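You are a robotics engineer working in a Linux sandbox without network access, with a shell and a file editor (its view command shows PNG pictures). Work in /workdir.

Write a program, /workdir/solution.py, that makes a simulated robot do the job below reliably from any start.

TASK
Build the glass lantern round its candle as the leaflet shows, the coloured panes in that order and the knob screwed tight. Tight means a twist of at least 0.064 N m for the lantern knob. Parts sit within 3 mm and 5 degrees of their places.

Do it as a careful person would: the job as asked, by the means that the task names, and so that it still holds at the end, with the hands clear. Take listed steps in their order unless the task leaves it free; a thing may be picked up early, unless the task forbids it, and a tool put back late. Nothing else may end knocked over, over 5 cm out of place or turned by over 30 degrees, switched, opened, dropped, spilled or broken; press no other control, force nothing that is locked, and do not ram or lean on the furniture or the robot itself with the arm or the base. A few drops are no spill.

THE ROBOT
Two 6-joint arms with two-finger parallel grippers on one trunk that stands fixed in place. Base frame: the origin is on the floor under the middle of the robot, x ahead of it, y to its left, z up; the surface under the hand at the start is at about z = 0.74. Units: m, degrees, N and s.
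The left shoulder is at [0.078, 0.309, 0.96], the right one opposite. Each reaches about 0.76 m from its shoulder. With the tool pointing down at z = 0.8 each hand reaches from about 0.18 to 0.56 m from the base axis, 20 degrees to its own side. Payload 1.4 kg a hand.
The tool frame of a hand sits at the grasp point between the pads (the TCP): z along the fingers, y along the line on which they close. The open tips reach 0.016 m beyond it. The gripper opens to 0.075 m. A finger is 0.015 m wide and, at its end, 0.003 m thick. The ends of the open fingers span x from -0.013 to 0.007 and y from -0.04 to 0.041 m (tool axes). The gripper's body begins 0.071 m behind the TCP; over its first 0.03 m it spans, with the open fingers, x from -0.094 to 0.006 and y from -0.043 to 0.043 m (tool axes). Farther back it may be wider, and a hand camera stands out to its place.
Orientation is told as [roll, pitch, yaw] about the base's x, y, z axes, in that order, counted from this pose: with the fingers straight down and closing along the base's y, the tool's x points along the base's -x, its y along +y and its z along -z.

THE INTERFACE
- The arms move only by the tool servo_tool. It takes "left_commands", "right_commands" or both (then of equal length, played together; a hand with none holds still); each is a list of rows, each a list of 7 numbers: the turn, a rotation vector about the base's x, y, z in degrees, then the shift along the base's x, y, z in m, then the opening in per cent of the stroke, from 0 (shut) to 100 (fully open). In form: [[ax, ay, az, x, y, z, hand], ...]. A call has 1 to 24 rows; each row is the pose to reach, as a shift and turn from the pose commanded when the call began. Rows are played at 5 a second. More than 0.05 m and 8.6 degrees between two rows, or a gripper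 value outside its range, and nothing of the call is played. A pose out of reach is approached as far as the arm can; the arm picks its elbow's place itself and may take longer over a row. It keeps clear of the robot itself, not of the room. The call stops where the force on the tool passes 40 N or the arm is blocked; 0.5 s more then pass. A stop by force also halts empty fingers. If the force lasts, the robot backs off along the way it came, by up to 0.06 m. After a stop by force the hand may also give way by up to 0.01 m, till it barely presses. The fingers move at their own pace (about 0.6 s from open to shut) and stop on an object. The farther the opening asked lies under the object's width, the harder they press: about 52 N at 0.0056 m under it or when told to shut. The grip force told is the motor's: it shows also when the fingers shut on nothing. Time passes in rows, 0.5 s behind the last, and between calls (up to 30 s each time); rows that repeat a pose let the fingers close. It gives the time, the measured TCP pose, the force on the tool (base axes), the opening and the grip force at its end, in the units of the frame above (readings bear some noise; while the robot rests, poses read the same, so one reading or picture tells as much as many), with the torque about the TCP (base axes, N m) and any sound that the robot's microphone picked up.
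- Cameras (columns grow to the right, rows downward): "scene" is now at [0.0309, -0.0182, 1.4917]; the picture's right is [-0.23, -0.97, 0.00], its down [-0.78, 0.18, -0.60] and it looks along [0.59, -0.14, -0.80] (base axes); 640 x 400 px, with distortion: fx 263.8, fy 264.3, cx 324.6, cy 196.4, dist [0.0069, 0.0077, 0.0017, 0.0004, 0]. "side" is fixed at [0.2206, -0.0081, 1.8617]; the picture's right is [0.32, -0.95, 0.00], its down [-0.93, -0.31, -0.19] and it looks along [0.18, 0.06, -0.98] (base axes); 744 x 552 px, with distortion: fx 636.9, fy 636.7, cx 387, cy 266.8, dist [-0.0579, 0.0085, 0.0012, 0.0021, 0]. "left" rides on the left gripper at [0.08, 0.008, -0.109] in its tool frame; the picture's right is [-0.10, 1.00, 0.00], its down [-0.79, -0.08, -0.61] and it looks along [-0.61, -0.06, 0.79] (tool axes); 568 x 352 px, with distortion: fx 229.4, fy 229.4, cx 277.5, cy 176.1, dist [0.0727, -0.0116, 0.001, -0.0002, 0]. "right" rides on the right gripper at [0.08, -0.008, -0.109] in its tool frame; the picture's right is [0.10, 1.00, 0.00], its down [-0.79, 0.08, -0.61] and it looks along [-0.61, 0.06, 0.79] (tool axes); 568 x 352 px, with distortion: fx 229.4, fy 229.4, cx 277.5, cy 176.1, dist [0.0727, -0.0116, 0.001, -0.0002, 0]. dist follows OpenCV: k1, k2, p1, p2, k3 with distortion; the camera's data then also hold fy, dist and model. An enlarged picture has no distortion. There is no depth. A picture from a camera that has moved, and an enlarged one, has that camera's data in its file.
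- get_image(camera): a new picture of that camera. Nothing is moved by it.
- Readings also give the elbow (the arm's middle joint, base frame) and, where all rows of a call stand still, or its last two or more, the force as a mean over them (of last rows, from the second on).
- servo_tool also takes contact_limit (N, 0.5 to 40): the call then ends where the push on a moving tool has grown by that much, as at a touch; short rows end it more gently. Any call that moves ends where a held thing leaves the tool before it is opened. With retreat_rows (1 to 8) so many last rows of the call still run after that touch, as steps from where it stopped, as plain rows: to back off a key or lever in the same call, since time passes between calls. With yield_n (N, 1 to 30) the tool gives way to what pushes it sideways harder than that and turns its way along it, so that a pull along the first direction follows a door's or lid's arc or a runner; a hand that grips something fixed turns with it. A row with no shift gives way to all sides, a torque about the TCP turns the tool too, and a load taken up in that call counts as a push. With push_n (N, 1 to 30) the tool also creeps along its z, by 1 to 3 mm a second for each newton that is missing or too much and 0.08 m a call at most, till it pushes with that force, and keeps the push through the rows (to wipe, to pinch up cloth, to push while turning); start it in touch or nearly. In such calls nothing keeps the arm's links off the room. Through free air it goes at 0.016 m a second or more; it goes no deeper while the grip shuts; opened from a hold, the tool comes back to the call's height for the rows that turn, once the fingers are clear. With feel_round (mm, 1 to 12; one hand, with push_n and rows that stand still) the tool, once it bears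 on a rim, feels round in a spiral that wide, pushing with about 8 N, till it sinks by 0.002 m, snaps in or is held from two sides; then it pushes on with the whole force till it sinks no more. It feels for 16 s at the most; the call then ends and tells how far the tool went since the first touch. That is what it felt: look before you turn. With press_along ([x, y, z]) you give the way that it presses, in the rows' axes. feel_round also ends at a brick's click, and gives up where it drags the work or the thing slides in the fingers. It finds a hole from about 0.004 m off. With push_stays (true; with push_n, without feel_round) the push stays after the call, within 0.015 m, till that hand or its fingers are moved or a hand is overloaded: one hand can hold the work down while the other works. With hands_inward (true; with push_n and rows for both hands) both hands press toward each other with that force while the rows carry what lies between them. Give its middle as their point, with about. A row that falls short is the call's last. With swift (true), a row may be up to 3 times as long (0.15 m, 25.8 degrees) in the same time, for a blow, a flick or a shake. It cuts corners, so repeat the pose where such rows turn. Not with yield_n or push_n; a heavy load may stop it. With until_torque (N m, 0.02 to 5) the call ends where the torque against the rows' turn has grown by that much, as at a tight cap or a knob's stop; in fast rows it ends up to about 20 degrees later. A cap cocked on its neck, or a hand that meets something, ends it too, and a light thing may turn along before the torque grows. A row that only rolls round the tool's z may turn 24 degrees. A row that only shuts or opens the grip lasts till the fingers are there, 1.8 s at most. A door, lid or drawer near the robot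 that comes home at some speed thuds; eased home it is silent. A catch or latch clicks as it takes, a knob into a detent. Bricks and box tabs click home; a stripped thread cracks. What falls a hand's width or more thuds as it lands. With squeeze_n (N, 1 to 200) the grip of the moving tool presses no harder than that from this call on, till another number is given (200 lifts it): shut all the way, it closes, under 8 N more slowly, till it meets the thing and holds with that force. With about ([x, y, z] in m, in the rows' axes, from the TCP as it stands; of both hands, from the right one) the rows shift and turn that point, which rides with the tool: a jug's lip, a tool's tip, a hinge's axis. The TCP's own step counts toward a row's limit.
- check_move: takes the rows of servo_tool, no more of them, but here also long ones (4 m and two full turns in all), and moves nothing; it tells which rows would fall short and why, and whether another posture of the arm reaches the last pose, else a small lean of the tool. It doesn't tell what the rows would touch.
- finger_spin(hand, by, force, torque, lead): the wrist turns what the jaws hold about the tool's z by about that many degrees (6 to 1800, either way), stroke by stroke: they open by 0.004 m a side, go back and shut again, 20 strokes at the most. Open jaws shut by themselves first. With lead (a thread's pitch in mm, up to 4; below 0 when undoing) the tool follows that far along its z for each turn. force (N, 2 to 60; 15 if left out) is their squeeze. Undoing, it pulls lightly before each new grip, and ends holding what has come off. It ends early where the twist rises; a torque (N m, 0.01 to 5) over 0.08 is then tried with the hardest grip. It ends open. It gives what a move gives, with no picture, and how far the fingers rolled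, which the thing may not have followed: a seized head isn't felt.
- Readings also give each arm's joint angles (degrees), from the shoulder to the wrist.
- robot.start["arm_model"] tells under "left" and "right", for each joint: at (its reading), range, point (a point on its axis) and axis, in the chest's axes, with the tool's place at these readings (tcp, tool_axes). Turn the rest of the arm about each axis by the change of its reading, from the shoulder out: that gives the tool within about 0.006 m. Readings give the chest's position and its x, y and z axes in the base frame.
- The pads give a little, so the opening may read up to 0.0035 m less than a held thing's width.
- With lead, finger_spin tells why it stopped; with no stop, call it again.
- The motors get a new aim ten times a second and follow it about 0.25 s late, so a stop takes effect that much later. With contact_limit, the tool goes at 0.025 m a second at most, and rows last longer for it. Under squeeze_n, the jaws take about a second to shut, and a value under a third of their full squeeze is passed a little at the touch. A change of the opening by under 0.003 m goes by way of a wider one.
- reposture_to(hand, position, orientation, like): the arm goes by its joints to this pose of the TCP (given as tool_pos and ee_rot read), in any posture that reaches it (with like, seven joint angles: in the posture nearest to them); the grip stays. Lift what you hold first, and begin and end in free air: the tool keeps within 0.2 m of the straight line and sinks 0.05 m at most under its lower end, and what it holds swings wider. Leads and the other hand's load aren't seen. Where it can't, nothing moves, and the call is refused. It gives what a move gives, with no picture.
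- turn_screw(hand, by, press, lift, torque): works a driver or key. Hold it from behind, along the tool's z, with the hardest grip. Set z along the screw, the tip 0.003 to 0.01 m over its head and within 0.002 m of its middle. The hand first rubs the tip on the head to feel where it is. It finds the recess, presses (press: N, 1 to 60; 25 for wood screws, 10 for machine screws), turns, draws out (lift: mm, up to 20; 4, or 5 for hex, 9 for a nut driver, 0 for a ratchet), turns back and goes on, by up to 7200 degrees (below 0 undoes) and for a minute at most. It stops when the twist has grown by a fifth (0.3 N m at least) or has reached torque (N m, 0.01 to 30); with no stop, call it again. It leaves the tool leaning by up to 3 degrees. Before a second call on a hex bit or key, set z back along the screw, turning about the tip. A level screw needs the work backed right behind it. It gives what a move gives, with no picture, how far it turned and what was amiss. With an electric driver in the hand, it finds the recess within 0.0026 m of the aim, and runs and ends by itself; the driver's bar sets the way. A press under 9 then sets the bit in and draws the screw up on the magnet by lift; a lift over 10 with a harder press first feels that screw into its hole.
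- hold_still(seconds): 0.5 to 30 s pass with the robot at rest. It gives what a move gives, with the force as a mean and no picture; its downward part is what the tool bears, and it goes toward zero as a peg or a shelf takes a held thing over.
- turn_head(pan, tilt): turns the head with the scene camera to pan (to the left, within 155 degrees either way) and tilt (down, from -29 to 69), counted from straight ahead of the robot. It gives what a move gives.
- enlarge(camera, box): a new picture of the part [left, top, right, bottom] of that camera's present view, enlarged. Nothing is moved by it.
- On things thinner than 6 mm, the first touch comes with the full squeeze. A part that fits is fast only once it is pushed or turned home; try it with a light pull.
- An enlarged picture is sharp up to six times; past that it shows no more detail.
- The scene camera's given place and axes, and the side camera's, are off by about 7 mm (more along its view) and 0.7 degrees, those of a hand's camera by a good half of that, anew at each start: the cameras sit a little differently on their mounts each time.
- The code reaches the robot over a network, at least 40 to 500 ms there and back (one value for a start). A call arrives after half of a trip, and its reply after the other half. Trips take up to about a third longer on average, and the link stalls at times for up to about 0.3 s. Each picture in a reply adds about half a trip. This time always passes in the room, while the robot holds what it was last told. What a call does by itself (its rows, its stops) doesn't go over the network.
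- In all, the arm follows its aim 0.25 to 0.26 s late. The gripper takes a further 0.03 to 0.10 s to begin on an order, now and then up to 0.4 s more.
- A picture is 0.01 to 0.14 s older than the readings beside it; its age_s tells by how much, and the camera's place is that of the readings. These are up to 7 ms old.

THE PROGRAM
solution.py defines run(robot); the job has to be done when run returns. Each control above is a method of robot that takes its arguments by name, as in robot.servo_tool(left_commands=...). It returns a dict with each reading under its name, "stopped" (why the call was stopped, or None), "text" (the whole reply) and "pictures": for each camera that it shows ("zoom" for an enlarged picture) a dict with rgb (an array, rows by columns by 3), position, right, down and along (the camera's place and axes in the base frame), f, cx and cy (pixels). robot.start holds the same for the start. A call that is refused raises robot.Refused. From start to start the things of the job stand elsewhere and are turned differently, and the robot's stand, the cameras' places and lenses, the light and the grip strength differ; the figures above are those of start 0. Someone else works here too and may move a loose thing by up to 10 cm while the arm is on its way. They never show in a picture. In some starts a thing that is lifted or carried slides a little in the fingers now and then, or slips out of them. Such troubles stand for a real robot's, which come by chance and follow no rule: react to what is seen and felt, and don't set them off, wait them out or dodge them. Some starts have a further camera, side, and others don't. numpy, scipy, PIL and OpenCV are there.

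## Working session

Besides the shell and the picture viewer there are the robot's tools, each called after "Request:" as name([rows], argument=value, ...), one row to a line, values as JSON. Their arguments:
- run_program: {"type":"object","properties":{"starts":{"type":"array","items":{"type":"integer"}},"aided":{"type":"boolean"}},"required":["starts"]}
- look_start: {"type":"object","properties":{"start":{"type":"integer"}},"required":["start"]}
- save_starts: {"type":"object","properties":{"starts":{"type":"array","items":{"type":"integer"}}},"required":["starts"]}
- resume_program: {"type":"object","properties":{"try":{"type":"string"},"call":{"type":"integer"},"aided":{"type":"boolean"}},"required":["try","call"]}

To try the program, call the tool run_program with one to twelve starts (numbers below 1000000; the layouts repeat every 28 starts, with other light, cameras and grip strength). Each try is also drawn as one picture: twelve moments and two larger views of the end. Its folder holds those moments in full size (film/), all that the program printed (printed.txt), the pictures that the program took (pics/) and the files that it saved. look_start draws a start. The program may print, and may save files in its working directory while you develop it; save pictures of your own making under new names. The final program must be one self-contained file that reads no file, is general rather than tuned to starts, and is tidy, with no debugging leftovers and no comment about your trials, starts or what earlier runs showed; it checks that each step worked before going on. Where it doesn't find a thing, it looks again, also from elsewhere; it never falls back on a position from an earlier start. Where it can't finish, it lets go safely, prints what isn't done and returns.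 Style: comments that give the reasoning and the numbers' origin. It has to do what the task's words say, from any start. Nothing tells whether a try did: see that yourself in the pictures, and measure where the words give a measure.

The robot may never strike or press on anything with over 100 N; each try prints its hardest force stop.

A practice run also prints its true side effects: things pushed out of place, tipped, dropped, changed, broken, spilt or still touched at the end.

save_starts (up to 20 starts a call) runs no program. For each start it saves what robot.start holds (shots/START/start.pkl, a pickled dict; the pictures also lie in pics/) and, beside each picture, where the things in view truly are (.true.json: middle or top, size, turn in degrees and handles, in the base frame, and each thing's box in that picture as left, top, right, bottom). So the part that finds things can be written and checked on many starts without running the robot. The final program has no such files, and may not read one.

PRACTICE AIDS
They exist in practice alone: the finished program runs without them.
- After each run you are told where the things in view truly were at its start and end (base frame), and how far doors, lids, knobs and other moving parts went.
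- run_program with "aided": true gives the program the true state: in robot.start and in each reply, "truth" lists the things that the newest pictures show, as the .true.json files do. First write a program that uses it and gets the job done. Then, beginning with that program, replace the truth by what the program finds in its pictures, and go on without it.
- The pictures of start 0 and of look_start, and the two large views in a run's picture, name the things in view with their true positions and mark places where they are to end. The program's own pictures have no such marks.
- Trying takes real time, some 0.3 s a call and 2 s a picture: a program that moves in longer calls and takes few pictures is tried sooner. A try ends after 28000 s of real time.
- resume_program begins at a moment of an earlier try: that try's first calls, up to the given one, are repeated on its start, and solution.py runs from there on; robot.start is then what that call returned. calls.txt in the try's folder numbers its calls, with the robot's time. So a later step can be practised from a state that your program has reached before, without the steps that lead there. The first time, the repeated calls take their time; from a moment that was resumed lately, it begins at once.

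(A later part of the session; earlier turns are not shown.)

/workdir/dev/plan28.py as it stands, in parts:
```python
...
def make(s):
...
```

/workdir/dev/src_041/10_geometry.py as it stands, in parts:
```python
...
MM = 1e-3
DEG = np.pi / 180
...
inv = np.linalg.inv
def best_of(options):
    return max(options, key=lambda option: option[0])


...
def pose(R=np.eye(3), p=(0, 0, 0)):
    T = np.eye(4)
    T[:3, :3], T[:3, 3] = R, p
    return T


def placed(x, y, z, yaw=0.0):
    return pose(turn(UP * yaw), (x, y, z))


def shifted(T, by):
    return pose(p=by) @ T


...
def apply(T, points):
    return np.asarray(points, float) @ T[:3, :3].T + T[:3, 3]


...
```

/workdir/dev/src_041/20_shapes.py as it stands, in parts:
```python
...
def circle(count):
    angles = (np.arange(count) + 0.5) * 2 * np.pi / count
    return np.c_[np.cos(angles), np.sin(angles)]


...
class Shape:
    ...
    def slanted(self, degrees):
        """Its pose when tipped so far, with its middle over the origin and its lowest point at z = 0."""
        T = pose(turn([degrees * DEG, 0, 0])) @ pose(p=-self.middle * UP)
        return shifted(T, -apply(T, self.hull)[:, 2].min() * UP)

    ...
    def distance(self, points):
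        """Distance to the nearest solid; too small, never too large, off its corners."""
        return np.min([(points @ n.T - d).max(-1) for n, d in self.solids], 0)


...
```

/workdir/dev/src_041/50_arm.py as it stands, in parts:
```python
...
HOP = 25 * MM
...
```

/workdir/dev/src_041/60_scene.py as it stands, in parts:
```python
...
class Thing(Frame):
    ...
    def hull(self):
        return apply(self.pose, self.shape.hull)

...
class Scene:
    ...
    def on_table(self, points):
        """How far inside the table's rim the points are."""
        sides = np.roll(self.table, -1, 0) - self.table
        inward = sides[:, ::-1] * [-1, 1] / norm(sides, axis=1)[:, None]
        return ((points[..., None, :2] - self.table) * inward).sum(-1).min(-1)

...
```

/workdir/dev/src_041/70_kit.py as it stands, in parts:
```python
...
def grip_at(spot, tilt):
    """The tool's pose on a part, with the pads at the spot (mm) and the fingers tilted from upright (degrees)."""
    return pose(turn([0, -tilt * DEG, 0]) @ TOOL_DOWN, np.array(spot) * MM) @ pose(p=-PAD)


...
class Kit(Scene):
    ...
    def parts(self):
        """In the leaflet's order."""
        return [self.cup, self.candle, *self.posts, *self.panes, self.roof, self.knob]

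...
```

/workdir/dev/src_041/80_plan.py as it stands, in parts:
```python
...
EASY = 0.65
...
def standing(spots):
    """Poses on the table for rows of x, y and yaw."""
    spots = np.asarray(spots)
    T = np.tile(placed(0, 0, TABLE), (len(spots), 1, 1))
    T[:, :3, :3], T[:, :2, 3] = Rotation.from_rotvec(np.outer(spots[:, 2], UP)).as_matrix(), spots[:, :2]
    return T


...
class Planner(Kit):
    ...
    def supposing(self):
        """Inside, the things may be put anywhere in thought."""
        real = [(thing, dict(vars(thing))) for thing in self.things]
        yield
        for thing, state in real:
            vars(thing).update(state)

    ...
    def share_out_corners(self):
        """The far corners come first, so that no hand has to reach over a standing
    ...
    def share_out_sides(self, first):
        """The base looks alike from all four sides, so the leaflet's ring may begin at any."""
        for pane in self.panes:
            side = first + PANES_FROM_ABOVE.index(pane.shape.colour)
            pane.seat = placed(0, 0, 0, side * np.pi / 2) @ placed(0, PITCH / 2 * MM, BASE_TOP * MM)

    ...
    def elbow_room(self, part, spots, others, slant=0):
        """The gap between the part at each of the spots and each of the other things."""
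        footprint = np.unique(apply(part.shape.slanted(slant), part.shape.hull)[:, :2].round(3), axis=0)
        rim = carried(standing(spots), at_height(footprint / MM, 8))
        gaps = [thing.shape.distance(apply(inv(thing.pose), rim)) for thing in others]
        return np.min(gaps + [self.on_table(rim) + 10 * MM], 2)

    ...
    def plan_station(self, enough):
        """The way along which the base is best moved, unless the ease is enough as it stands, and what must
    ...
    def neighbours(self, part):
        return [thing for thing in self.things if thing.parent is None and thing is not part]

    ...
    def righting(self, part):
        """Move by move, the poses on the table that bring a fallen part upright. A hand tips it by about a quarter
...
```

```bash
cd /workdir && cat src/60_scene.py
```

```text
# ---------------------------------------------------------------- the scene

class Thing(Frame):
    def __init__(self, belief, name, shape, sockets=()):
        super().__init__(belief, None, np.eye(4), np.zeros(6))
        self.name, self.shape = name, shape
        self.known = False
        self.rattle = spread(2, 3)    # how far a nudge moves it on its parent
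        count = shape.symmetry or 24
        self.turns = np.array([placed(0, 0, 0, 2 * np.pi * k / count) for k in range(count)])
        self.sockets = np.reshape(sockets, (-1, 3)) * MM    # where other parts enter it

    @property
    def hull(self):
        return apply(self.pose, self.shape.hull)

    def rides_on(self, arm):
        return self.parent is arm or isinstance(self.parent, Thing) and self.parent.rides_on(arm)

    def slide(self, degrees, mm):
        """Covariance of turning about the upright, and of shifting along the room's axes, so much."""
        root = adjoint(pose(self.pose[:3, :3].T)) * spread((0, 0, degrees), mm)
        return root @ root.T

    def unsettle(self, degrees, mm):
        """Allows that it has turned and slid on its level so much."""
        self.loosen(self.slide(degrees, (mm, mm, 0)))

    def suppose_at(self, T, eye):
        """Starts from a rough pose on the table. What has fallen may be tipped
        otherwise, and lie higher or lower along the line of sight from eye."""
        self.reset(T, spread(0.05, 0.1))
        self.unsettle(3, max(3, self.shape.radius / 14 / MM))    # about the steps of sweep()
        if eye is not None:
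            ray = apply(inv(T), eye) - self.shape.middle
            root = np.c_[adjoint(pose(p=self.shape.middle)) * spread(8, (1, 1, 4)),
                         np.r_[0, 0, 0, 15 * MM * ray / norm(ray)]]
            self.loosen(root @ root.T)

    def likest(self, T, other):
        """Of the poses that look like T, the one nearest to the other."""
        return max(T @ self.turns, key=lambda turned: (turned * other)[:3, :3].sum())

    def jolt(self):
        """Covariance of what a slide in the fingers or a nudge may do to its pose."""
        if isinstance(self.parent, Arm):
            root = adjoint(inv(self.value) @ pose(p=PAD)) * spread((1, 4, 1), (3, 0.7, 3))
            return root @ root.T + self.slide(0, (0, 0, 8))
        return np.diag(self.rattle ** 2) if self.parent else self.slide(4, (5, 5, 0))


def way_out(start, scale, clearance, random):
    """The end of a 5 cm leg that gains room fastest, if start is tight: the hand strays by up to 10 mm."""
    room = clearance(start[None])[0]
    if room > 20 * MM:
        return start
    legs = random.normal(size=(300, len(start)))
    legs *= 50 * MM / norm(legs, axis=1)[:, None] / scale
    gains = np.min([(clearance(start + share * legs) - room) / share ** 0.5 for share in (0.25, 0.5, 1)], 0)
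    return start + legs[gains.argmax()] * (gains.max() > 0)


def shortest_way(start, goal, scale, clearance, margin, random):
    """A few straight legs from start to goal, or None. scale turns the coordinates into
    metres. The way keeps margin clear, except where it leaves and nears its two ends."""
    ends = np.array([start, goal])
    at_ends = clearance(ends) - 2 * MM

    def spare(points):
        away = norm((points[:, None] - ends) * scale, axis=2)
        return clearance(points) - np.minimum(margin, (at_ends + 0.08 * away).min(1))

    def free(a, b):
        return spare(np.linspace(a, b, int(norm((b - a) * scale) / (10 * MM)) + 2)).min() >= 0

    if free(start, goal):
        return ends
    count = 500
    nodes = start + random.uniform(-0.1, 1.1, (count, 1)).clip(0, 1) * (goal - start)
    nodes += random.normal(size=nodes.shape) * random.uniform(0.005, 0.12, (count, 1)) / scale
    nodes = np.r_[ends, nodes[spare(nodes) > 3 * MM][:120]]
    lengths = norm((nodes[:, None] - nodes) * scale, axis=2) + 0.03    # a corner costs 3 cm
    checked = set()
    for _ in range(700):
        before = dijkstra(lengths, indices=1, return_predecessors=True)[1]
        if before[0] < 0:
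            break
        way = [0]
        while way[-1] != 1:
            way.append(before[way[-1]])
        for leg in zip(way, way[1:]):
            if leg not in checked and not free(*nodes[list(leg)]):
                lengths[leg] = lengths[leg[::-1]] = np.inf
                break
            checked.add(leg)
        else:
            return nodes[way]
    return None


class Scene:
    """The robot and the things round it: seeing them, and moving clear of them."""

    SEEN = 0.5    # a fit of the right thing has 0.6 to 0.95 of its samples on edges
    SURE = 0.63   # which it doesn't reach when it is taken to lie otherwise than it does
    JOINT_SCALE = np.array([0.5, 0.4, 0.35, 0.25, 0.2, 0.12])    # metres moved per radian

    def __init__(self, robot):
        self.robot, self.belief = robot, Belief()
        self.random = np.random.default_rng(0)
        self.lenses = robot.start["pictures"]
        self.arms = {hand: Arm(robot, self.belief, hand) for hand in SIDE}
        self.arms["right"].other, self.arms["left"].other = self.arms["left"], self.arms["right"]
        self.cameras = {hand: arm.camera for hand, arm in self.arms.items()}
        self.cameras["scene"] = Frame(self.belief, None, camera_pose(self.lenses["scene"]),
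                                      spread(0.7, (7, 7, 10)))
        self.trunk = trunk_shape()
        self.leaflet = Thing(self.belief, "leaflet", leaflet_shape())

    @property
    def things(self):
        return [thing for thing in self.belief.unknowns if isinstance(thing, Thing) and thing.known]

    # ------------------------------------------------------------ seeing

    def blinds(self, but=None, without=None):
        """A function that tells which points in the room are hidden from an eye.
        The glass is so dark that only other glass shows well through it."""
        solids = [(thing.shape, inv(thing.pose), 0.7 * MM) for thing in self.things
                  if thing is not but and not (but and but.shape.glass and thing.shape.glass)]
        arms = [arm for arm in self.arms.values() if arm is not without]
        solids += [(finger_shape(arm.width), inv(arm.pose), 1.5 * MM) for arm in arms]
        balls = np.concatenate([link_balls(arm.frames(arm.joints)) for arm in arms]) * [1, 1, 1, 1.2]

        def hidden(eye, points):
            rays, centres = points - eye, balls[:, :3] - eye
            nearest = (rays @ centres.T / (rays ** 2).sum(1)[:, None]).clip(0, 1)
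            through = norm(nearest[..., None] * rays[:, None] - centres, axis=2) < balls[:, 3]
            result = (through & (norm(centres, axis=1) > 30 * MM)).any(1)    # not its own housing
            for shape, into, grow in solids:
                result |= shape.hides(apply(into, eye), apply(into, points), grow)
            return result

        return hidden

    def picture(self, camera, focus, border=5 * MM):
        """An enlarged picture of the points in focus; None if they are out of view."""
        lens, points = self.lenses[camera], apply(inv(self.cameras[camera].pose), focus)
        points = points[points[:, 2] > 0.5 * norm(points, axis=1)]
        if not len(points):
            return None
        size = np.array(lens["rgb"].shape[1::-1])
        flat = points[:, :2] / points[:, 2:]
        bulge = 1 + lens.get("dist", [0])[0] * (flat ** 2).sum(1, keepdims=True)
        pixels = flat * bulge * lens["f"] + [lens["cx"], lens["cy"]]
        scale = lens["f"] / points[:, 2].mean()
        low, high = np.clip([pixels.min(0) - border * scale, pixels.max(0) + border * scale], 0, size)
        if (high - low).min() < 4:
            return None
        # At most six times, and at most 4 pixels a millimetre: beyond, edges look rounded.
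        half = size / 2 * np.clip(max(*(high - low + 4) / size, scale * MM / 4), 1 / 6, 1)
        middle = np.clip((low + high) / 2, half, size - half)
        box = np.rint(np.r_[middle - half, middle + half]).astype(int).tolist()
        return View(self.robot.enlarge(camera=camera, box=box)["pictures"]["zoom"])

    def try_fit(self, camera, view, thing, extra=0):
        frame, hidden = self.cameras[camera], self.blinds(thing)
        T = frame.pose
        return fit(thing.shape, view, inv(T) @ thing.pose, thing.doubt(frame) + extra,
                   lambda points: hidden(T[:3, 3], apply(T, points)), self.random)

    def look(self, camera, things, focus=None):
        """Measures the things in one picture. Returns for each True, False
        (it isn't where it should be) or None (that place doesn't show)."""
        frame = self.cameras[camera]
        doubt = np.sqrt(np.trace(things[0].doubt(frame)[3:, 3:]))
        focus = np.concatenate([thing.hull for thing in things]) if focus is None else focus
        view = self.picture(camera, focus, 5 * MM + 1.5 * doubt)
        verdicts = []
        for thing in things:
            result = view and self.try_fit(camera, view, thing)
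            if result and result.quality < 0.96:
                # It may have moved since it was last seen. That is believed if it
                # mends a good share of the samples that found no edge.
                moved = self.try_fit(camera, view, thing, thing.jolt())
                gain = min(0.08, 0.35 * (1 - result.quality)) + 4 / len(result.good)
                if moved and moved.quality > max(0.7, result.quality + gain):
                    thing.loosen(thing.jolt())
                    result = moved
            seen = result and bool(result.quality > self.SEEN)
            verdicts.append(seen if seen or (result and len(result.good) > 40) else None)
            if verdicts[-1]:
                thing.observe(frame, result.pose, result.information)
        return verdicts

    def overview(self):
        """Finds the blue table and the leaflet on it."""
        whole = self.picture("scene", block_shape(800, 1100, 270).hull + [0.55, 0, TABLE])
        blue = cv2.morphologyEx(whole.mask("table").astype(np.uint8), cv2.MORPH_OPEN, np.ones((3, 3)))
        contours = cv2.findContours(blue, cv2.RETR_EXTERNAL, cv2.CHAIN_APPROX_SIMPLE)[0]
        if not contours:
            raise Trouble("no table in sight")
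        largest = max(map(cv2.contourArea, contours))    # what stands on it may cut it in pieces
        pixels = np.concatenate([c[:, 0] for c in contours if cv2.contourArea(c) > 0.03 * largest])
        head = self.cameras["scene"].pose
        rays = np.c_[(pixels - whole.centre) / whole.f, np.ones(len(pixels))] @ head[:3, :3].T
        outline = head[:3, 3] + rays * (TABLE - head[2, 3]) / rays[:, 2:]
        self.table = cv2.boxPoints(cv2.minAreaRect(outline[:, :2].astype(np.float32)))
        # The leaflet is only kept clear of, so a rough place will do.
        for T in sweep(self.leaflet.shape, whole, head, [np.eye(4)], whole.mask("pale"), self.on_table)[:1]:
            self.leaflet.value, self.leaflet.known = T, True

    def on_table(self, points):
        """How far inside the table's rim the points are."""
        sides = np.roll(self.table, -1, 0) - self.table
        inward = sides[:, ::-1] * [-1, 1] / norm(sides, axis=1)[:, None]
        return ((points[..., None, :2] - self.table) * inward).sum(-1).min(-1)

    def identify(self, thing, camera, candidates, least, eye=None):
        """Gives the thing that one of the rough poses at which it fits best, if that is
        over least. For a thing that may have fallen, eye is where they were seen from."""
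        frame, fallen, thing.known = self.cameras[camera], eye is not None, False

        def trial(T, view=None):
            thing.suppose_at(T, eye)
            view = view or self.picture(camera, thing.hull, 25 * MM)
            result = view and self.try_fit(camera, view, thing)
            if not result or fallen and not self.can_lie(thing, frame.pose @ result.pose):
                return nothing
            # Among so many poses, some 17 samples will fit by chance.
            return result.quality - 17 / len(result.good), T, view, result

        best = nothing = 0, None, None, None
        for T in candidates:
            if fallen or best[0] < self.SURE:
                best = best_of([best, trial(T)])
        merit, T, view, result = best
        if fallen and result:    # the coarse search hardly tells which way a part points
            ways = frame.pose @ result.pose @ thing.shape.tumbles()
            merit, T, view, result = best_of([best] + [trial(T, view) for T in ways])
        if merit > least:
            thing.suppose_at(T, eye)
            thing.observe(frame, result.pose, result.information)
            thing.known = True
        return thing.known

    def can_lie(self, thing, T):
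        """Whether at T it is neither inside another thing nor in mid-air; one picture tells range to 25 mm."""
        middle = apply(T, thing.shape.middle)
        gap = min((other.shape.distance(apply(inv(other.pose), middle)) for other in self.things), default=1)
        return gap > -3 * MM and min(gap, middle[2] - TABLE) < thing.shape.radius + 25 * MM

    def find(self, thing, camera, least, beyond=0, fallen=False):
        """Searches the table for a thing, and so far beyond its rim."""
        thing.value, thing.known, thing.parent = thing.pose, False, None
        diagonals = np.linspace(self.table, np.roll(self.table, 2, 0), 9).reshape(-1, 2)
        view = self.picture(camera, np.insert(diagonals, 2, TABLE, 1), 20 * MM + beyond)
        if view is None:
            return False
        T = self.cameras[camera].pose
        wanted = view.mask(thing.shape.colour).astype(np.uint8)
        # What has fallen may lie on the base or a holder, which are under 30 mm high.
        rests = thing.shape.rests(20 * MM) if fallen else [np.eye(4)]
        for known in self.things:
            if known.parent is not thing and known.hull[:, 2].max() > TABLE + 30 * MM * fallen:
                outline = view.pixels(apply(inv(T), known.hull)).astype(np.int32)
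                cv2.fillConvexPoly(wanted, cv2.convexHull(outline), 0)
        candidates = sweep(thing.shape, view, T, rests, wanted, lambda spots: self.on_table(spots) + beyond)
        return self.identify(thing, camera, [thing.likest(candidate, thing.pose) for candidate in candidates],
                             least, T[:3, 3] if fallen else None)

    # ------------------------------------------------------------ moving

    def gaps(self, arm, postures, opening, load=None, alone=False):
        """For each posture, the least gap to anything else: of the arm's links, and of its fingers with
        the points of a load (in the tool's frame); alone, as if the other arm were out of the way."""
        frames = arm.frames(postures)
        links = link_balls(frames) + [0, 0, 0, 5 * MM]    # their corners stand out of the balls
        balls = [links, carried(frames[-1], finger_balls(opening))]
        if load is not None:
            balls.append(carried(frames[-1], np.c_[load, np.zeros(len(load))]))
        balls = np.concatenate(balls, 1)
        gaps = balls[..., 2] - TABLE
        solids = [(thing.shape, thing.pose) for thing in self.things if not thing.rides_on(arm)]
        for shape, T in solids + [(self.trunk, placed(0, 0, TABLE))]:
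            near = norm(balls[..., :3] - apply(T, shape.middle), axis=-1) < shape.radius + balls[..., 3] + 0.06
            if near.any():
                gaps[near] = np.minimum(gaps[near], shape.distance(apply(inv(T), balls[near][:, :3])))
        if not alone:
            other = arm.other
            frames = other.frames(other.joints)
            theirs = np.r_[link_balls(frames), carried(frames[-1], finger_balls(other.width)[::3])]
            apart = norm(balls[:, ::2, None, :3] - theirs[:, :3], axis=-1) - theirs[:, 3]
            # 25 mm more between the arms, or the robot's own guard would stop the move.
            gaps[:, ::2] = np.minimum(gaps[:, ::2], apart.min(-1) - 25 * MM)
        return np.stack([some.min(1) for some in np.split(gaps - balls[..., 3], [links.shape[1]], 1)], 1)

    def clearance(self, arm, postures, opening, load=None):
        """The least of the gaps; a joint's end counts like an obstacle, at 4 mm a degree."""
        return np.fmin(self.gaps(arm, postures, opening, load).min(1), (arm.room(postures) / DEG + 3) * 4 * MM)

    def travel(self, arm, posture):
        arm.order(posture)
        load = arm.load and apply(arm.load.value, arm.load.shape.hull)

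        def clearance(postures):
            return self.clearance(arm, postures, max(arm.width, arm.opening), load)

        ends = [way_out(end, self.JOINT_SCALE, clearance, self.random) for end in (arm.joints, posture)]
        for margin in np.array([25, 20, 15, 10, 6, 6]) * MM:
            way = shortest_way(*ends, self.JOINT_SCALE, clearance, margin, self.random)
            if way is not None:
                arm.forget_spot()
                arm.follow([*way, posture])
                arm.learn(posture, 0.7)
                return
        raise Trouble(f"no clear way for the {arm.hand} arm")

    def park(self, arm):
        """Folds the arm out to its own side, where it hides nothing from the head."""
        posture = np.array([60 * SIDE[arm.hand], -15, 10, -25, 0, 0]) * DEG
        if norm(arm.joints - posture) > 10 * DEG:
            self.travel(arm, posture)
        if not arm.in_step:
            arm.get_in_step()

    def park_all(self, arms):
        for arm in arms:
            with suppress(Trouble):    # the other arm may have to go first
                self.park(arm)
        for arm in arms:
            self.park(arm)

    def viewpoints(self, arm, focus, margin):
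        """Clear postures in which the hand's camera has the point before it, past
        the fingertips, and where the camera then is."""
        postures = self.random.uniform([-45, -30, -45, -110, -50, -70], [45, 60, 60, -10, 50, 70],
                                       (20000, 6)) * DEG
        postures[:, 0] += np.arctan2(*(focus - shoulder(arm.hand))[1::-1])
        cameras = arm.frames(postures)[-1] @ arm.camera.value
        x, y, z = np.einsum("nij,ni->jn", cameras[:, :3, :3], focus - cameras[:, :3, 3])
        fitting = np.flatnonzero((np.abs(z - 0.27) < 0.1) & (np.abs(x) < 0.4 * z)
                                 & (np.abs(y + 0.42 * z) < 0.12 * z))[:200]
        fitting = fitting[self.clearance(arm, postures[fitting], STROKE) > margin]
        return postures[fitting], cameras[fitting, :3, 3]

    def watch(self, arm, points, doubts, slack):
        """Puts a hand where its camera tells most about the points. doubts are their
        covariances, and slack takes an error into units of what is allowed."""
        hidden = self.blinds(without=arm)
        postures, eyes = self.viewpoints(arm, points.mean(0), 30 * MM)
        merits = []
        for posture, eye in zip(postures, eyes):
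            rays = (points - eye) / norm(points - eye, axis=1)[:, None]
            # A picture places a point to about 0.2 mm across the line of sight.
            told = (np.eye(3) - rays[:, None] * rays[..., None]) / (0.2 * MM) ** 2
            gain = (doubts - inv(inv(doubts) + told))[~hidden(eye, points - 15 * MM * rays)].sum(0)
            merits.append(np.trace(slack @ gain @ slack.T) / (1 + 0.05 * norm(posture - arm.joints))
                          / (1 + norm(points.mean(0) - eye)))
        for k in np.argsort(merits)[:-4:-1]:
            with suppress(Trouble):    # there may be no way to the best one
                if merits[k]:
                    self.travel(arm, postures[k])
                    return True
        return False

    def calibrate(self, arm, thing):
        """Looks at one thing from postures as unlike as can be, which tells the joints' errors apart."""
        used = []
        for margin in (60 * MM, 35 * MM, 35 * MM):
            postures, _ = self.viewpoints(arm, thing.hull.mean(0), margin)
            if len(postures):
                unlike = norm(postures[:, None] - used, axis=2).min(1) if used else -norm(postures[:, 4:], axis=1)
                used.append(postures[unlike.argmax()])
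                self.travel(arm, used[-1])
                self.look(arm.hand, [thing])
```

```bash
cd /workdir && cat dev/mock.py; sed -n 1,200p dev/wrap.py; sed -n 1,110p src/20_shapes.py
```

```text
# crude dry run: ideal arms, every look succeeds (or fails at random)
exec(open('/workdir/dev/plan28.py').read().split("if __name__")[0])
LOG=[]
def say(*a): LOG.append(' '.join(map(str,a)))
def checkpoint(*a): say('CK',a[1])
class Refused(Exception): pass
class R:
    start={}
    Refused=Refused
    def reposture_to(s,**k): raise Refused
    def servo_tool(s,**k):
        h='left' if 'left_commands' in k else 'right'; rows=np.array(k[h+'_commands']); a=s.J.arms[h]; T0=forward(h,a.command); D.calls+=1
        assert np.isfinite(rows).all() and 0<len(rows)<=24
        Ts=[T0]+[pose(turn(r[:3]*DEG)@T0[:3,:3],T0[:3,3]+r[3:6]) for r in rows]
        for A,B in zip(Ts,Ts[1:]):
            d=to_twist(inv(A)@B); assert norm(d[:3])<8.6*DEG and norm(d[3:])<.05,d
        s.t+=len(rows)*.2+.8
        T=Ts[-1]; q=inverse(h,T)/DEG; S=SIDE[h]; w=rows[-1,6]/100*STROKE; P=apply(T,PAD)
        if w==0: w=(a.load or min([s.J.base]+s.J.parts,key=lambda p:min(norm(apply(p.pose@t@g,PAD)-P) for g in p.grips[::17] for t in p.turns))).width
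        spin=turn_vector(T[:3,:3]@T0[:3,:3].T)[2]; kn=s.J.knob; tq=0
        if kn.parent is s.J.roof and rows[-1,6]==0:
            kn.value=kn.value.copy(); kn.value[2,3]=max(.064,kn.value[2,3]+spin/6.28*.001); tq=.25*(kn.value[2,3]<=.064)
        def rd(h,T,w):
            q=inverse(h,T)/DEG; S=SIDE[h]
            return {h+'_width':w,h+'_tool_pos':T[:3,3],h+'_ee_rot':Rotation.from_matrix(T[:3,:3]@TOOL_DOWN).as_euler('xyz',degrees=True),h+'_joint angles':[-S*q[0],q[1],0,q[2]+90,q[3]+90,S*q[4]+90,S*q[5]],h+'_ft_force':[0,0,0],h+'_ft_torque':[0,0,tq]}
        return {'stopped':None,'text':'',**rd(h,T,w),**rd(a.other.hand,forward(a.other.hand,a.other.motors),a.other.width)}
rng=np.random.default_rng(1); FAIL=float(os.environ.get('FAIL',0))
def look(s,c,things,*a,**k): return [bool(rng.random()>FAIL)]*len(things)
def find(s,t,*a,**k): t.value=t.pose; t.parent=None; t.known=True; return True
Scene.look=look; Scene.find=Scene.identify=find; Job.survey=lambda s:None; LAG[:]*=.3; STIFFNESS[:]=1e4
for n in map(int,sys.argv[1:]):
    J=make(n); r=R(); r.J=J; r.t=0; J.robot=r; t0=time.time(); LOG.clear(); D.calls=0
    for a in J.arms.values(): a.robot=r; a.command=a.motors
    for p in J.posts: p.seat=None
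    try: J.build()
    except Exception: print(*LOG[-2:],*[l for l in traceback.format_exc().split('\n') if '/src/' in l][-3:],traceback.format_exc().split('\n')[-2],sep='\n')
    print(n,'calls',D.calls,'t',round(r.t),'cpu',round(time.time()-t0),flush=True); open(f'/tmp/mock{n}.txt','w').write('\n'.join(LOG))

# ================= debugging wrapper (not part of the final program)
import os, sys, pickle, time, types, traceback
cv2.setNumThreads(1)
np.set_printoptions(precision=2, suppress=True, linewidth=200)
class D: calls=0; t=0; n=0; fits=[]; truth=[]; log=None; view=None; pic=None; job=None
def say(*a):
    if D.log is None: os.makedirs('dbg',exist_ok=True); D.log=open('log.txt','w',buffering=1)
    print('%d t%.0f'%(D.calls,D.t),*a,file=D.log)
def tw(T): d=to_twist(T); return '[%.1f %.1f %.1f | %.1f %.1f %.1f]'%(*d[:3]/DEG,*d[3:]/MM)
class Proxy:
    def __init__(s,r): s.r=r; s.start=r.start; s.Refused=r.Refused
    def __getattr__(s,name):
        f=getattr(s.r,name)
        def g(**k):
            D.calls+=1
            r=f(**k)
            D.t=r.get('time',D.t) or D.t
            if 'zoom' in r.get('pictures',{}): D.pic=r['pictures']['zoom']; D.truth=r.get('truth') or []
            else:
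                odd=[l for l in r['text'].split('\n') if not l.startswith(('left_','right_','time','chest','head')) and l.strip()]
                txt=' / '.join(odd)
                if r['stopped'] or txt not in D.__dict__.get('common',()): say('   ROBOT',name,r['stopped'],txt[:300]) if (r['stopped'] or any(w in txt.lower() for w in ('sound','heard','click','thud','crack','reach','short','micro'))) else None
            return r
        return g
def _draw(view,fits):
    im=view.rgb.copy()
    for f in fits:
        for p,g in zip(f.pixels,f.good): cv2.circle(im,tuple(np.rint(p*16).astype(int)),9,(0,255,0) if g else (255,0,255),-1,cv2.LINE_AA,4)
    return im
_pic,_try,_look=Scene.picture,Scene.try_fit,Scene.look
def picture_(s,camera,*a,**k):
    v=_pic(s,camera,*a,**k); D.view=v; D.fits=[]
    if v: cv2.imwrite('dbg/%04d.jpg'%D.calls,v.rgb[...,::-1],[1,92])
    return v
def try_(s,camera,view,thing,*a):
    E=inv(s.cameras[camera].pose)@thing.pose
    r=_try(s,camera,view,thing,*a)
    q=D.fits[-1][1] if a else 0
    if a and not (r and r.quality>max(.7,q.quality+min(.08,.35*(1-q.quality))+4/len(q.good))): return r
    D.fits.append((thing,r,E,'JUMP-' if a else '')); return r
def look_(s,camera,things,*a,**k):
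    v=_look(s,camera,things,*a,**k)
    if D.view:
        cv2.imwrite('dbg/%04d.jpg'%D.calls,_draw(D.view,{t:f for t,f,*_ in D.fits if f}.values())[...,::-1],[1,88])
        say('  look',camera,*['%s:%s'%(j+t.name.replace(' ','_'),f and '%.2f/%d%s'%(f.quality,len(f.good),tw(inv(E)@f.pose))) for t,f,E,j in D.fits])
    return v
Scene.picture,Scene.try_fit,Scene.look=picture_,try_,look_
_follow=Arm.follow
def follow_(s,path,*a,**k):
    try: return _follow(s,path,*a,**k)
    finally:
        W=s.frames(np.array(path)[-1])[-1]
        say('  move',s.hand[0],(s.pose[:3,3]/MM).round().astype(int),'err',((s.pose[:3,3]-W[:3,3])/MM).round(1),'dq',(s.joints-np.array(path)[-1])/DEG,'w%.1f'%(s.width/MM),'F',getattr(s,'reply',{}).get(s.hand+'_ft_force'),'Tz',getattr(s,'reply',{}).get(s.hand+'_ft_torque',[0]*3)[2])
Arm.follow=follow_
_land=Arm.land
def land_(s,goal,point,*a):
    n=s.landings.copy(); _land(s,goal,point,*a); say('  land',''.join(str(j+1) if s.landings[j]>n[j] else '.' for j in range(6)),tw(inv(goal)@s.pose@point),'trim',(s.trim/DEG).round(1))
Arm.land=land_
_pursue=Arm.pursue
def pursue_(s,T,*a):
    _pursue(s,T,*a); say('  pursue',s.hand[0],(s.pose[:3,3]/MM).round().astype(int),'err',((s.pose[:3,3]-T[:3,3])/MM).round(1),(turn_vector(s.pose[:3,:3]@T[:3,:3].T)/DEG).round(1),'F',s.reply[s.hand+'_ft_force'],s.reply[s.hand+'_ft_torque'])
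Arm.pursue=pursue_
class _P(pickle.Pickler):
    def persistent_id(s,o):
        if isinstance(o,Proxy): return 'robot'
        if isinstance(o,(type,types.FunctionType)) and globals().get(getattr(o,'__name__',''))is o and o.__module__==Arm.__module__: return o.__name__
def checkpoint(job,what=''):
    with open('dbg/ck%04d.pkl'%D.calls,'wb') as f: _P(f,2).dump(job)
    say('CHECKPOINT',what)
def restore(path,robot):
    class U(pickle.Unpickler):
        def persistent_load(s,k): return robot if k=='robot' else globals()[k]
    D.calls=int(path[-8:-4]); old=U(open(path,'rb')).load()
    new=Job(types.SimpleNamespace(start=pickle.load(open('/workdir/shots/0/start.pkl','rb'))))
    pairs=list(zip(old.belief.unknowns,new.belief.unknowns))+[(old.arms[h],new.arms[h]) for h in SIDE]
    for o,n in pairs:
        for k,v in n.__dict__.items():
            if k not in o.__dict__ or (isinstance(o,Thing) and k not in('belief','slot','value','parent','known','seat','seated','name','home','host')): setattr(o,k,v)
    old.arms['left'].other,old.arms['right'].other=old.arms['right'],old.arms['left']
    for k,v in new.__dict__.items():
        if k not in old.__dict__: setattr(old,k,v)
    return old
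def traced(cls,name,ck=False):
    f=getattr(cls,name)
    def g(s,*a,**k):
        what=' '.join([name]+[getattr(x,'name',None) or x.hand for x in a if isinstance(x,(Thing,Arm))])
        checkpoint(s,what) if ck else say('>',what)
        try: return f(s,*a,**k)
        except Trouble as e:
            if not getattr(e,'told',0): e.told=1; say('TROUBLE in',what,':',e)
            raise
    setattr(cls,name,g)
RESUME=None
def main(robot): _run(robot)
_run=globals().get('run')
def run(robot):
    say('start'); t=time.process_time()
    try: main(Proxy(robot))
    except Exception: say(traceback.format_exc()); print('CRASH',traceback.format_exc()[-300:])
    say('END cpu %.0f'%(time.process_time()-t))
_take,_sight,_height=Job.take,Job.sight,Job.height
def take_(s,part,ease,arm,grip):
    say('> take',arm.hand,part.name,'ease %.2f tilt %.0f'%(ease,np.arccos(-grip[2,2])/DEG),'pad',apply(grip,PAD)/MM,'q',(arm.posture(part.pose@grip)/DEG).round()); return _take(s,part,ease,arm,grip)
def sight_(s,part,*a,**k):
    r=_sight(s,part,*a,**k); g,gs=s.goal(part); say('  off',tw(inv(g)@part.pose),'tgt',tw(inv(part.likest(part.target,part.pose))@part.pose),'sd',np.sqrt(np.diag(part.doubt(gs[0])))/spread(1,1)); return r
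def height_(s,part):
    r=_height(s,part); m='  at '+tw(inv(s.goal(part)[0])@part.pose)+(' F%s'%part.parent.reply[part.parent.hand+'_ft_force'] if isinstance(part.parent,Arm) else '')
    if m!=D.__dict__.get('last'): say(m); D.last=m
    return r
Job.take,Job.sight,Job.height=take_,sight_,height_
for n in ('fit_part','enter','screw','make_room','recover'): traced(Job,n,True)
for n in ('lower','let_go','locate','shift_base','set_aside','put_back','put_down','search','survey','inspect','move'): traced(Job,n)
_dip=Arm.dip
def dip_(s,d,*a):
    if d>0: say('  peck')
    _dip(s,d,*a)
Arm.dip=dip_
_build=Job.build
def build_(s):
    _build(s)
    if not s.robot.start.get('truth'): return
    s.picture('scene',np.concatenate([p.hull for p in s.parts+[s.base]]))
    tr=D.truth if isinstance(D.truth,list) else D.truth.get('things')
    pickle.dump(tr,open('endtruth.pkl','wb'))
Job.build=build_
_step=Arm.get_in_step
def step_(s):
    m=s.motors.copy(); _step(s); say('  in_step',s.hand,s.in_step,'moved',(s.motors-m)/DEG,'strain',(s.command-s.motors)/DEG)
Arm.get_in_step=step_
_ident=Scene.identify
def ident_(s,thing,camera,c,least,eye=None):
    Q=[]; old=Scene.try_fit
    def tf(s_,cam,v,th,*a):
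        r=_try(s_,cam,v,th,*a); Q.append(r and '%.2f/%d'%(r.quality,len(r.good)))
        if r and r.quality>=max(float(q[:4]) for q in Q if q): cv2.imwrite('dbg/%04d.jpg'%D.calls,_draw(v,[r])[...,::-1],[1,88])
        return r
    Scene.try_fit=tf
    try: ok=_ident(s,thing,camera,c,least,eye)
    finally: Scene.try_fit=old
    say('  identify',camera,thing.name,least,'fallen'*(eye is not None),sorted([q for q in Q if q],key=lambda q:17/int(q[5:])-float(q[:4]))[:4],ok,*([(apply(thing.pose,thing.shape.middle)/MM).round(),thing.pose[:3,2]] if ok else []),[np.round(np.array(t.get('centre',[0,0,0]))*1000) for t in (D.truth if isinstance(D.truth,list) else D.truth.get('things',[])) if thing.name.split()[0] in t.get('name','')][:4])
    return ok
Scene.identify=ident_


# ---------------------------------------------------------------- shapes

def rectangle(length, width=None, x=0, y=0):
    half = np.array([length, width or length]) / 2
    return np.array([[1, -1], [1, 1], [-1, 1], [-1, -1]]) * half + [x, y]


def circle(count):
    angles = (np.arange(count) + 0.5) * 2 * np.pi / count
    return np.c_[np.cos(angles), np.sin(angles)]


def at_height(outline, z):
    return np.c_[outline, np.full(len(outline), z)] * MM


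class Shape:
    """The edges that the cameras look for, and the convex solids that hide
    other things and are kept clear of. Sizes go in as mm; z = 0 is the foot."""

    def __init__(self, symmetry=1, colour="warm", bevel=0.1):
        self.symmetry = symmetry    # turns about z that look alike; 0 if round
        self.bevel = bevel * MM     # how far an edge may seem off because it isn't sharp
        self.yaws = np.arange(0, 360 / symmetry, 4) * DEG if symmetry else [0]
        self.colour, self.glass = colour, colour in PANES_FROM_ABOVE
        self.edges, self.cones, self.solids = [], [], []
        self.hull = np.zeros((0, 3))

    def line(self, a, b):
        self.edges.append(np.array([[a, b]], float) * MM)

    def loop(self, outline, z):
        for a, b in zip(outline, np.roll(outline, -1, 0)):
            self.line([*a, z], [*b, z])

    def ring(self, radius, z, x=0, y=0):
        """A circle as short tangents, so that every sample lies on it."""
        rays = circle(48 if radius > 10 else 16)
        points, along = rays * radius + [x, y], rays[:, ::-1] * [-0.05, 0.05]
        tangents = np.stack([at_height(points - along, z), at_height(points + along, z)], 1)
        self.edges += np.split(tangents, 4)

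    def solid(self, lower, z0, z1, upper=None):
        a, b = at_height(lower, z0), at_height(lower if upper is None else upper, z1)
        normals = np.cross(np.roll(a + b, -1, 0) - a - b, b - a)
        normals = np.r_[normals, normals * [1, 1, 0], [UP, -UP]]    # upright planes box a taper in
        normals = np.unique((normals / norm(normals, axis=1)[:, None]).round(9), axis=0)
        self.solids.append((normals, (np.r_[a, b] @ normals.T).max(0)))
        rims = zip(np.r_[a, b, a], np.r_[np.roll(a, 1, 0), np.roll(b, 1, 0), b])
        points = [np.linspace(p, q, int(norm(q - p) / (16 * MM)) + 2) for p, q in rims]
        self.hull = np.unique(np.concatenate([self.hull] + points).round(5), axis=0)
        self.middle = (self.hull.min(0) + self.hull.max(0)) / 2
        self.radius = norm(self.hull - self.middle, axis=1).max()

    def prism(self, lower, z0, z1, upper=None, foot=True):
        upper = lower if upper is None else upper
        self.solid(lower, z0, z1, upper)
        self.loop(upper, z1)
        if foot:
            self.loop(lower, z0)
        for a, b in zip(lower, upper):
            self.line([*a, z0], [*b, z1])

    def lathe(self, profile, rings=()):
        for (r0, z0), (r1, z1) in zip(profile, profile[1:]):
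            self.cones.append(np.array([r0, z0, r1, z1]) * MM)
            rays = circle(12 if r0 > 5 else 6)
            self.solid(rays * r0, z0, z1, rays * r1)
        for i in rings:
            self.ring(*profile[i])

    def slanted(self, degrees):
        """Its pose when tipped so far, with its middle over the origin and its lowest point at z = 0."""
        T = pose(turn([degrees * DEG, 0, 0])) @ pose(p=-self.middle * UP)
        return shifted(T, -apply(T, self.hull)[:, 2].min() * UP)

    def rests(self, height):
        """Its poses at any slant, from upright to upside down, on something so high."""
        return [shifted(self.slanted(degrees), height * UP) for degrees in np.linspace(0, 180, 9)]

    def tumbles(self):
        """Turns about its middle that point it every way, 30 degrees apart."""
        tips = [np.r_[axis, 0] * angle * DEG for axis in circle(12) for angle in range(30, 180, 30)]
        return np.array([pose(turn(tip), self.middle) @ pose(p=-self.middle) for tip in tips + [(np.pi, 0, 0)]])

    def segments(self, eye):
        """All edges, with the round parts' outlines as seen from eye, and each one's number."""
        edges = list(self.edges)
        bearing, distance = np.arctan2(eye[1], eye[0]), np.hypot(eye[0], eye[1])
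        for r0, z0, r1, z1 in self.cones:
            cosine = (r0 + (r1 - r0) * (eye[2] - z0) / (z1 - z0)) / distance
            if abs(cosine) < 1:
                for a in bearing + np.arccos(cosine) * np.array([1, -1]):
                    ray = np.array([np.cos(a), np.sin(a)])
                    edges.append(np.array([[[*ray * r0, z0], [*ray * r1, z1]]]))
        return np.concatenate(edges), np.repeat(np.arange(len(edges)), list(map(len, edges)))

    def hides(self, eye, points, grow):
        """Which of the points have one of the solids, grown so much, between them and eye."""
        hidden = np.zeros(len(points), bool)
        for normals, offsets in self.solids:
            a, b = points @ normals.T - offsets - grow, normals @ eye - offsets - grow
            crossing = a / np.where(a == b, 1, a - b)
            enter = np.where(a > 0, np.where(b < 0, crossing, 2), 0).max(1)
            leave = np.where((a <= 0) & (b > 0), crossing, 1).min(1)
            hidden |= enter < leave
        return hidden
```

```bash
cd /workdir && mv src_041_backup dev/src_041; cat dev/plan28.py; grep -n "def finger_balls" -B22 -A26 src/20_shapes.py; grep -n "PAD =" src/*.py; sed -n 110,122p src/20_shapes.py; cat dev/ed.py; nproc
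```

```text
exec(open('/workdir/dev/off.py').read())
import types
def layout(s):
    th={}
    for f in glob.glob(f'/workdir/shots/{s}/pics/*.true.json'):
        for t in json.load(open(f))['things']:
            if 'size' in t: th[(t['name'],tuple(t['centre']))]=t
    return list(th.values())
def tp(t): return placed(*t['centre'][:2],t['foot_top_z'][0],t['yaw']*DEG)
def make(s):
    J=Job(types.SimpleNamespace(start=pickle.load(open(f'/workdir/shots/{s}/start.pkl','rb'))))
    th=layout(s);g=lambda n:[t for t in th if n in t['name']]
    m=lambda L,d=0:placed(*np.mean([t['centre'][:2] for t in L],0),.74,(L[0]['yaw']+d)*DEG)
    for t,T in ((J.base,tp(g('lantern base')[0])),(J.roof,tp(g('lantern roof')[0])),(J.knob,tp(g('lantern knob')[0])),(J.cup,tp(g('brass candle')[0])),(J.candle,tp(g('cream')[0])),(J.post_holder,m(g('grooved'))),(J.pane_holder,m(g('glass pane'),90))): t.value=T; t.known=True
    for k,p in enumerate(J.posts): p.parent=J.post_holder;p.value=placed((k-1.5)*.054,0,.009);p.known=True
    for p in J.panes: p.parent=J.pane_holder;p.value=inv(J.pane_holder.value)@tp(g(p.shape.colour+' glass')[0]);p.known=True
    H=np.concatenate([t.hull for t in J.things]);lo,hi=H.min(0),H.max(0)
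    J.leaflet.value=placed(hi[0]+.095,(lo[1]+hi[1])/2,.74);J.leaflet.known=True
    J.table=cv2.boxPoints(((float(min(lo[0]-.02,.26)+.3),float((lo[1]+hi[1])/2)),(.6,float(hi[1]-lo[1]+.04)),0))
    for a in J.arms.values(): a.motors=np.array([60*SIDE[a.hand],-15,10,-25,0,0])*DEG
    J.share_out_corners(); return J
if __name__=='__main__':
  for s in map(int,sys.argv[1:]):
    J=make(s);o=[];t0=time.time();J.share_out_sides(0)
    def aside(p,w,least):
        e,T=J.plan_aside(p,w); o.append('<%s %.1f %s>'%(p.name,e,T is not None and round(norm((T-p.pose)[:2,3])/MM)))
        if e>least: p.value=T
    J.set_aside=aside
    e0=J.outlook(J.base.pose,0);w,met=J.plan_station(EASY)
    if w is not None:
        for p in met: aside(p,w,0)
        h=J.handle(w);o.append('[%.1f: %d legs %d %d %d° dL%d h%.1f%s]'%(e0,len(w)-1,*((w[-1]-w[0])/[MM,MM,DEG]).round(),norm(w[-1][:2]-[.06,.3])/MM,h[0],h[1].hand[0]));J.base.value=standing(w)[-1];J.share_out_corners()
    for p in J.parts:
        if p is J.posts[0]: J.fetch_nearer(J.knob)
        if p is J.panes[0]: J.share_out_sides(J.best_ring()[1])
        J.fetch_nearer(p)
        e,a,g=J.plan(p);o.append(('%s%.1f/%d'%(a.hand[0],e,round(np.arccos(-g[2,2])/DEG))+('z%d'%round(apply(g,PAD)[2]/MM) if p in J.panes else '')).replace('0.','.') if e<.8 else a.hand[0]);p.parent=p.host;p.value=p.seat;p.seated=True
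    print(s,*o,'%.0fs'%(time.time()-t0),flush=True)
223-
224-
225-def trunk_shape():
226-    """The shelf that the arms stand on, as far as check_move guards it, and the head's mast."""
227-    shape = block_shape(356, 900, 160)
228-    shape.solid(rectangle(80, 80, -40), 160, 800)
229-    return shape
230-
231-
232-@lru_cache
233-def finger_shape(opening):
234-    shape = Shape()
235-    for side in (1, -1):
236-        cuts = [rectangle(x1 - x0, thick, (x0 + x1) / 2, side * (opening / MM + thick) / 2)
237-                for _, x0, x1, thick in FINGER]
238-        for i in range(len(FINGER) - 1):
239-            shape.solid(cuts[i], FINGER[i, 0], FINGER[i + 1, 0], cuts[i + 1])
240-    shape.solid(rectangle(98, 90, -43), -92, -65)
241-    return shape
242-
243-
244-@lru_cache
245:def finger_balls(opening):
246-    balls = []
247-    for z in (14.5, 7, -1, -9, -18, -28, -40, -55):
248-        x0, x1, thick = (np.interp(z, FINGER[:, 0], column) for column in FINGER.T[1:])
249-        for x in np.linspace(x0 + thick / 2, x1 - thick / 2, 3 if z > -50 else 4):
250-            balls += [(x, side * (opening / MM + thick) / 2, z, thick / 2) for side in (1, -1)]
251-    return np.array(balls) * MM
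252-
253-
254-def link_balls(frames):
255-    return np.concatenate([carried(frames[k], np.array(balls) * MM)
256-                           for k, balls in LINK_BALLS.items()], -2)
src/20_shapes.py:213:PAD = np.array([-3, 0, 6]) * MM    # the middle of the finger pads

    def distance(self, points):
        """Distance to the nearest solid; too small, never too large, off its corners."""
        return np.min([(points @ n.T - d).max(-1) for n, d in self.solids], 0)


# The kit's sizes in mm, measured on enlarged pictures of its parts.
PITCH = 110             # between the sockets of the base, and the holes of the roof
BASE_TOP = 26
TENON = 15              # the length of a post's square foot
POST_TOP = 140          # from the post's foot, without the pin
PANE = (98, 3, 122)
ROOF_RIM = 12           # heights from the roof's underside
def sub(f,a,b):
    import glob
    f=glob.glob(f'/workdir/src/{f}*')[0] if '/' not in f else f
    s=open(f).read(); assert s.count(a)==1,(f,a,s.count(a)); open(f,'w').write(s.replace(a,b))
def between(f,a,b,new):
    import glob
    f=glob.glob(f'/workdir/src/{f}*')[0] if '/' not in f else f
    s=open(f).read(); assert s.count(a)==1,(f,a,s.count(a)); i=s.index(a); j=s.index(b,i+len(a)) if b else len(s); open(f,'w').write(s[:i]+new+s[j:])
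2
```

```bash
cd /workdir && python3 - <<'E'
exec(open('dev/ed.py').read())
s=open('src/80_plan.py').read()
s+='''
    def plan_nudge(self, part):
        """The ease, arm and tool poses with which shut fingertips best push the part 5 cm: past
        what it lies against, toward the open and the robot, and not toward the table's rim."""
        middle, headings = apply(part.pose, part.shape.middle), np.c_[circle(24), np.zeros(24)]
        ways = middle + headings[:, None] * np.linspace(0, 50 * MM, 6)[:, None]
        gaps = np.min([thing.shape.distance(apply(inv(thing.pose), ways)) for thing in self.neighbours(part)]
                      + [self.on_table(ways) - 30 * MM], 0).clip(max=60 * MM)
        gains = gaps[:, -1] - gaps[:, 0] - 0.3 * (ways[:, -1, 0] - middle[0])
        # The tips go 10 mm over the part's lowest point, so that they don't tip it.
        ways[..., 2] = part.hull[:, 2].min() + 10 * MM
        slants = np.array([placed(0, 0, 0, yaw * DEG) @ grip_at((0, 0, 0), tilt) @ placed(0, 0, -8 * MM, roll * DEG)
                           for yaw, tilt, roll in product(range(0, 360, 20), (15, 35, 55, 70), range(-90, 91, 30))])
        options = [(0, None, None)]
        for k, arm in product(np.flatnonzero(gaps.min(1) > gaps[:, 0] - 1 * MM), self.arms.values()):
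            worth = 0.5 + gains[k] / 0.15
            if worth > best_of(options)[0]:
                behind = ((part.hull - middle) @ headings[k]).min() - 12 * MM
                tools = np.array([shifted(slants, point + behind * headings[k]) for point in ways[k]])
                ease = self.ease(arm, tools[0], 0, HOP)
                can = ease > 0
                with self.supposing():
                    part.known = False
                    ease[can] = np.minimum(ease[can], self.ease(arm, tools[1::2, can], 0, HOP).min(0))
                options.append((worth * ease.max(), arm, tools[:, ease.argmax()]))
        return best_of(options)
'''
open('src/80_plan.py','w').write(s)
E
cat > dev/t_nudge.py <<'E'
exec(open('/workdir/dev/plan28.py').read().split("if __name__")[0])
def built(s):
    J=make(s);J.share_out_sides(0)
    w,met=J.plan_station(EASY)
    if w is not None: J.base.value=standing(w)[-1];J.share_out_corners()
    for p in J.parts[:-1]: p.parent=p.host;p.value=p.seat;p.seated=True
    return J
rng=np.random.default_rng(int(sys.argv[1]))
for s in map(int,sys.argv[1:]):
    J=built(s);k=J.knob
    for n in range(8):
        while 1:
            spot=np.r_[J.base.pose[:2,3]+rng.uniform(-.14,.14,2),rng.uniform(0,6.28)]
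            g=J.elbow_room(k,[spot],J.neighbours(k),90).min(); gb=J.elbow_room(k,[spot],[J.base],90)[0,0]
            if g>0 and gb<.015: break
        k.value=standing([spot])[0]@k.shape.slanted(90); o=[]
        for step in range(4):
            t0=time.time()
            if next(J.righting(k),None) is not None: o.append('GRIP'); break
            t1=time.time(); e,a,tools=J.plan_nudge(k)
            if e<=0: o.append('STUCK'); break
            d=(tools[-1]-tools[0])[:3,3]; o.append('nudge %s %.2f h%d tilt%d %.0f+%.0fs'%(a.hand[0],e,np.arctan2(d[1],d[0])/DEG,np.arccos(-tools[0,2,2])/DEG,t1-t0,time.time()-t1))
            k.value=standing([np.r_[apply(k.pose,k.shape.middle)[:2]+d[:2]*.6,rng.uniform(0,6.28)]])[0]@k.shape.slanted(90)
        print(s,((spot[:2]-J.base.pose[:2,3])/MM).round(),'gap %.0f'%(g/MM),*o,flush=True)
E
export OMP_NUM_THREADS=1; (timeout 500 python3 dev/t_nudge.py 1 6 > /tmp/n1.txt 2>&1 & timeout 500 python3 dev/t_nudge.py 12 17 > /tmp/n2.txt 2>&1; wait); cat /tmp/n1.txt /tmp/n2.txt; grep -n "def shifted" -A4 src/10_geometry.py; grep -n "def best_of" -A3 src/*.py
```

```text
1 [ 92. -25.] gap 1 nudge r 0.39 h82 tilt54 17+3s nudge r 0.39 h82 tilt54 16+3s nudge l 0.39 h-67 tilt35 17+3s GRIP
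1 [ -13. -102.] gap 12 nudge r 0.13 h-7 tilt35 15+2s GRIP
1 [-67.  95.] gap 6 GRIP
1 [89. 51.] gap 0 nudge l 0.37 h-82 tilt35 15+2s nudge l 0.27 h-82 tilt35 15+3s nudge r 0.51 h82 tilt54 14+2s nudge l 0.38 h-82 tilt35 15+2s
1 [ 91. -94.] gap 10 nudge r 0.66 h-157 tilt35 14+2s GRIP
1 [ 54. -90.] gap 0 nudge r 0.57 h-172 tilt35 14+2s GRIP
1 [95. 63.] gap 3 nudge l 0.50 h-82 tilt35 15+2s nudge l 0.39 h-67 tilt35 14+2s nudge r 0.46 h67 tilt54 15+2s nudge l 0.52 h-82 tilt35 14+1s
1 [-57.  97.] gap 7 STUCK
6 [ 65. -87.] gap 11 nudge r 0.56 h-157 tilt54 13+2s GRIP
6 [-59.  79.] gap 2 STUCK
6 [ 20. -96.] gap 5 nudge r 0.61 h-157 tilt35 13+2s GRIP
6 [   3. -100.] gap 7 nudge r 0.56 h-157 tilt35 14+2s GRIP
6 [-114.   28.] gap 12 STUCK
6 [-96. -32.] gap 11 STUCK
6 [-114.   37.] gap 9 STUCK
12 [-90. -42.] gap 9 nudge l 0.38 h-82 tilt35 15+1s GRIP
12 [109. -11.] gap 9 STUCK
12 [101.  10.] gap 8 STUCK
12 [78. 51.] gap 0 STUCK
12 [99.  1.] gap 3 STUCK
12 [-98. -25.] gap 10 nudge l 0.39 h-97 tilt35 15+1s GRIP
12 [ 54. -79.] gap 3 GRIP
12 [ -32. -124.] gap 12 GRIP
17 [-106.   86.] gap 11 STUCK
17 [117. -64.] gap 15 GRIP
17 [81. 91.] gap 6 STUCK
17 [ 12. 109.] gap 15 STUCK
17 [111. -44.] gap 12 nudge r 0.56 h82 tilt54 13+1s nudge r 0.34 h67 tilt54 15+2s nudge l 0.36 h-67 tilt35 15+1s nudge r 0.36 h97 tilt35 13+0s
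17 [ -8. 104.] gap 1 STUCK
17 [ 39. -95.] gap 11 GRIP
17 [-107.   85.] gap 13 GRIP
35:def shifted(T, by):
36-    return pose(p=by) @ T
37-
38-
39-def heading(T):
src/10_geometry.py:13:def best_of(options):
src/10_geometry.py-14-    return max(options, key=lambda option: option[0])
src/10_geometry.py-15-
src/10_geometry.py-16-
```

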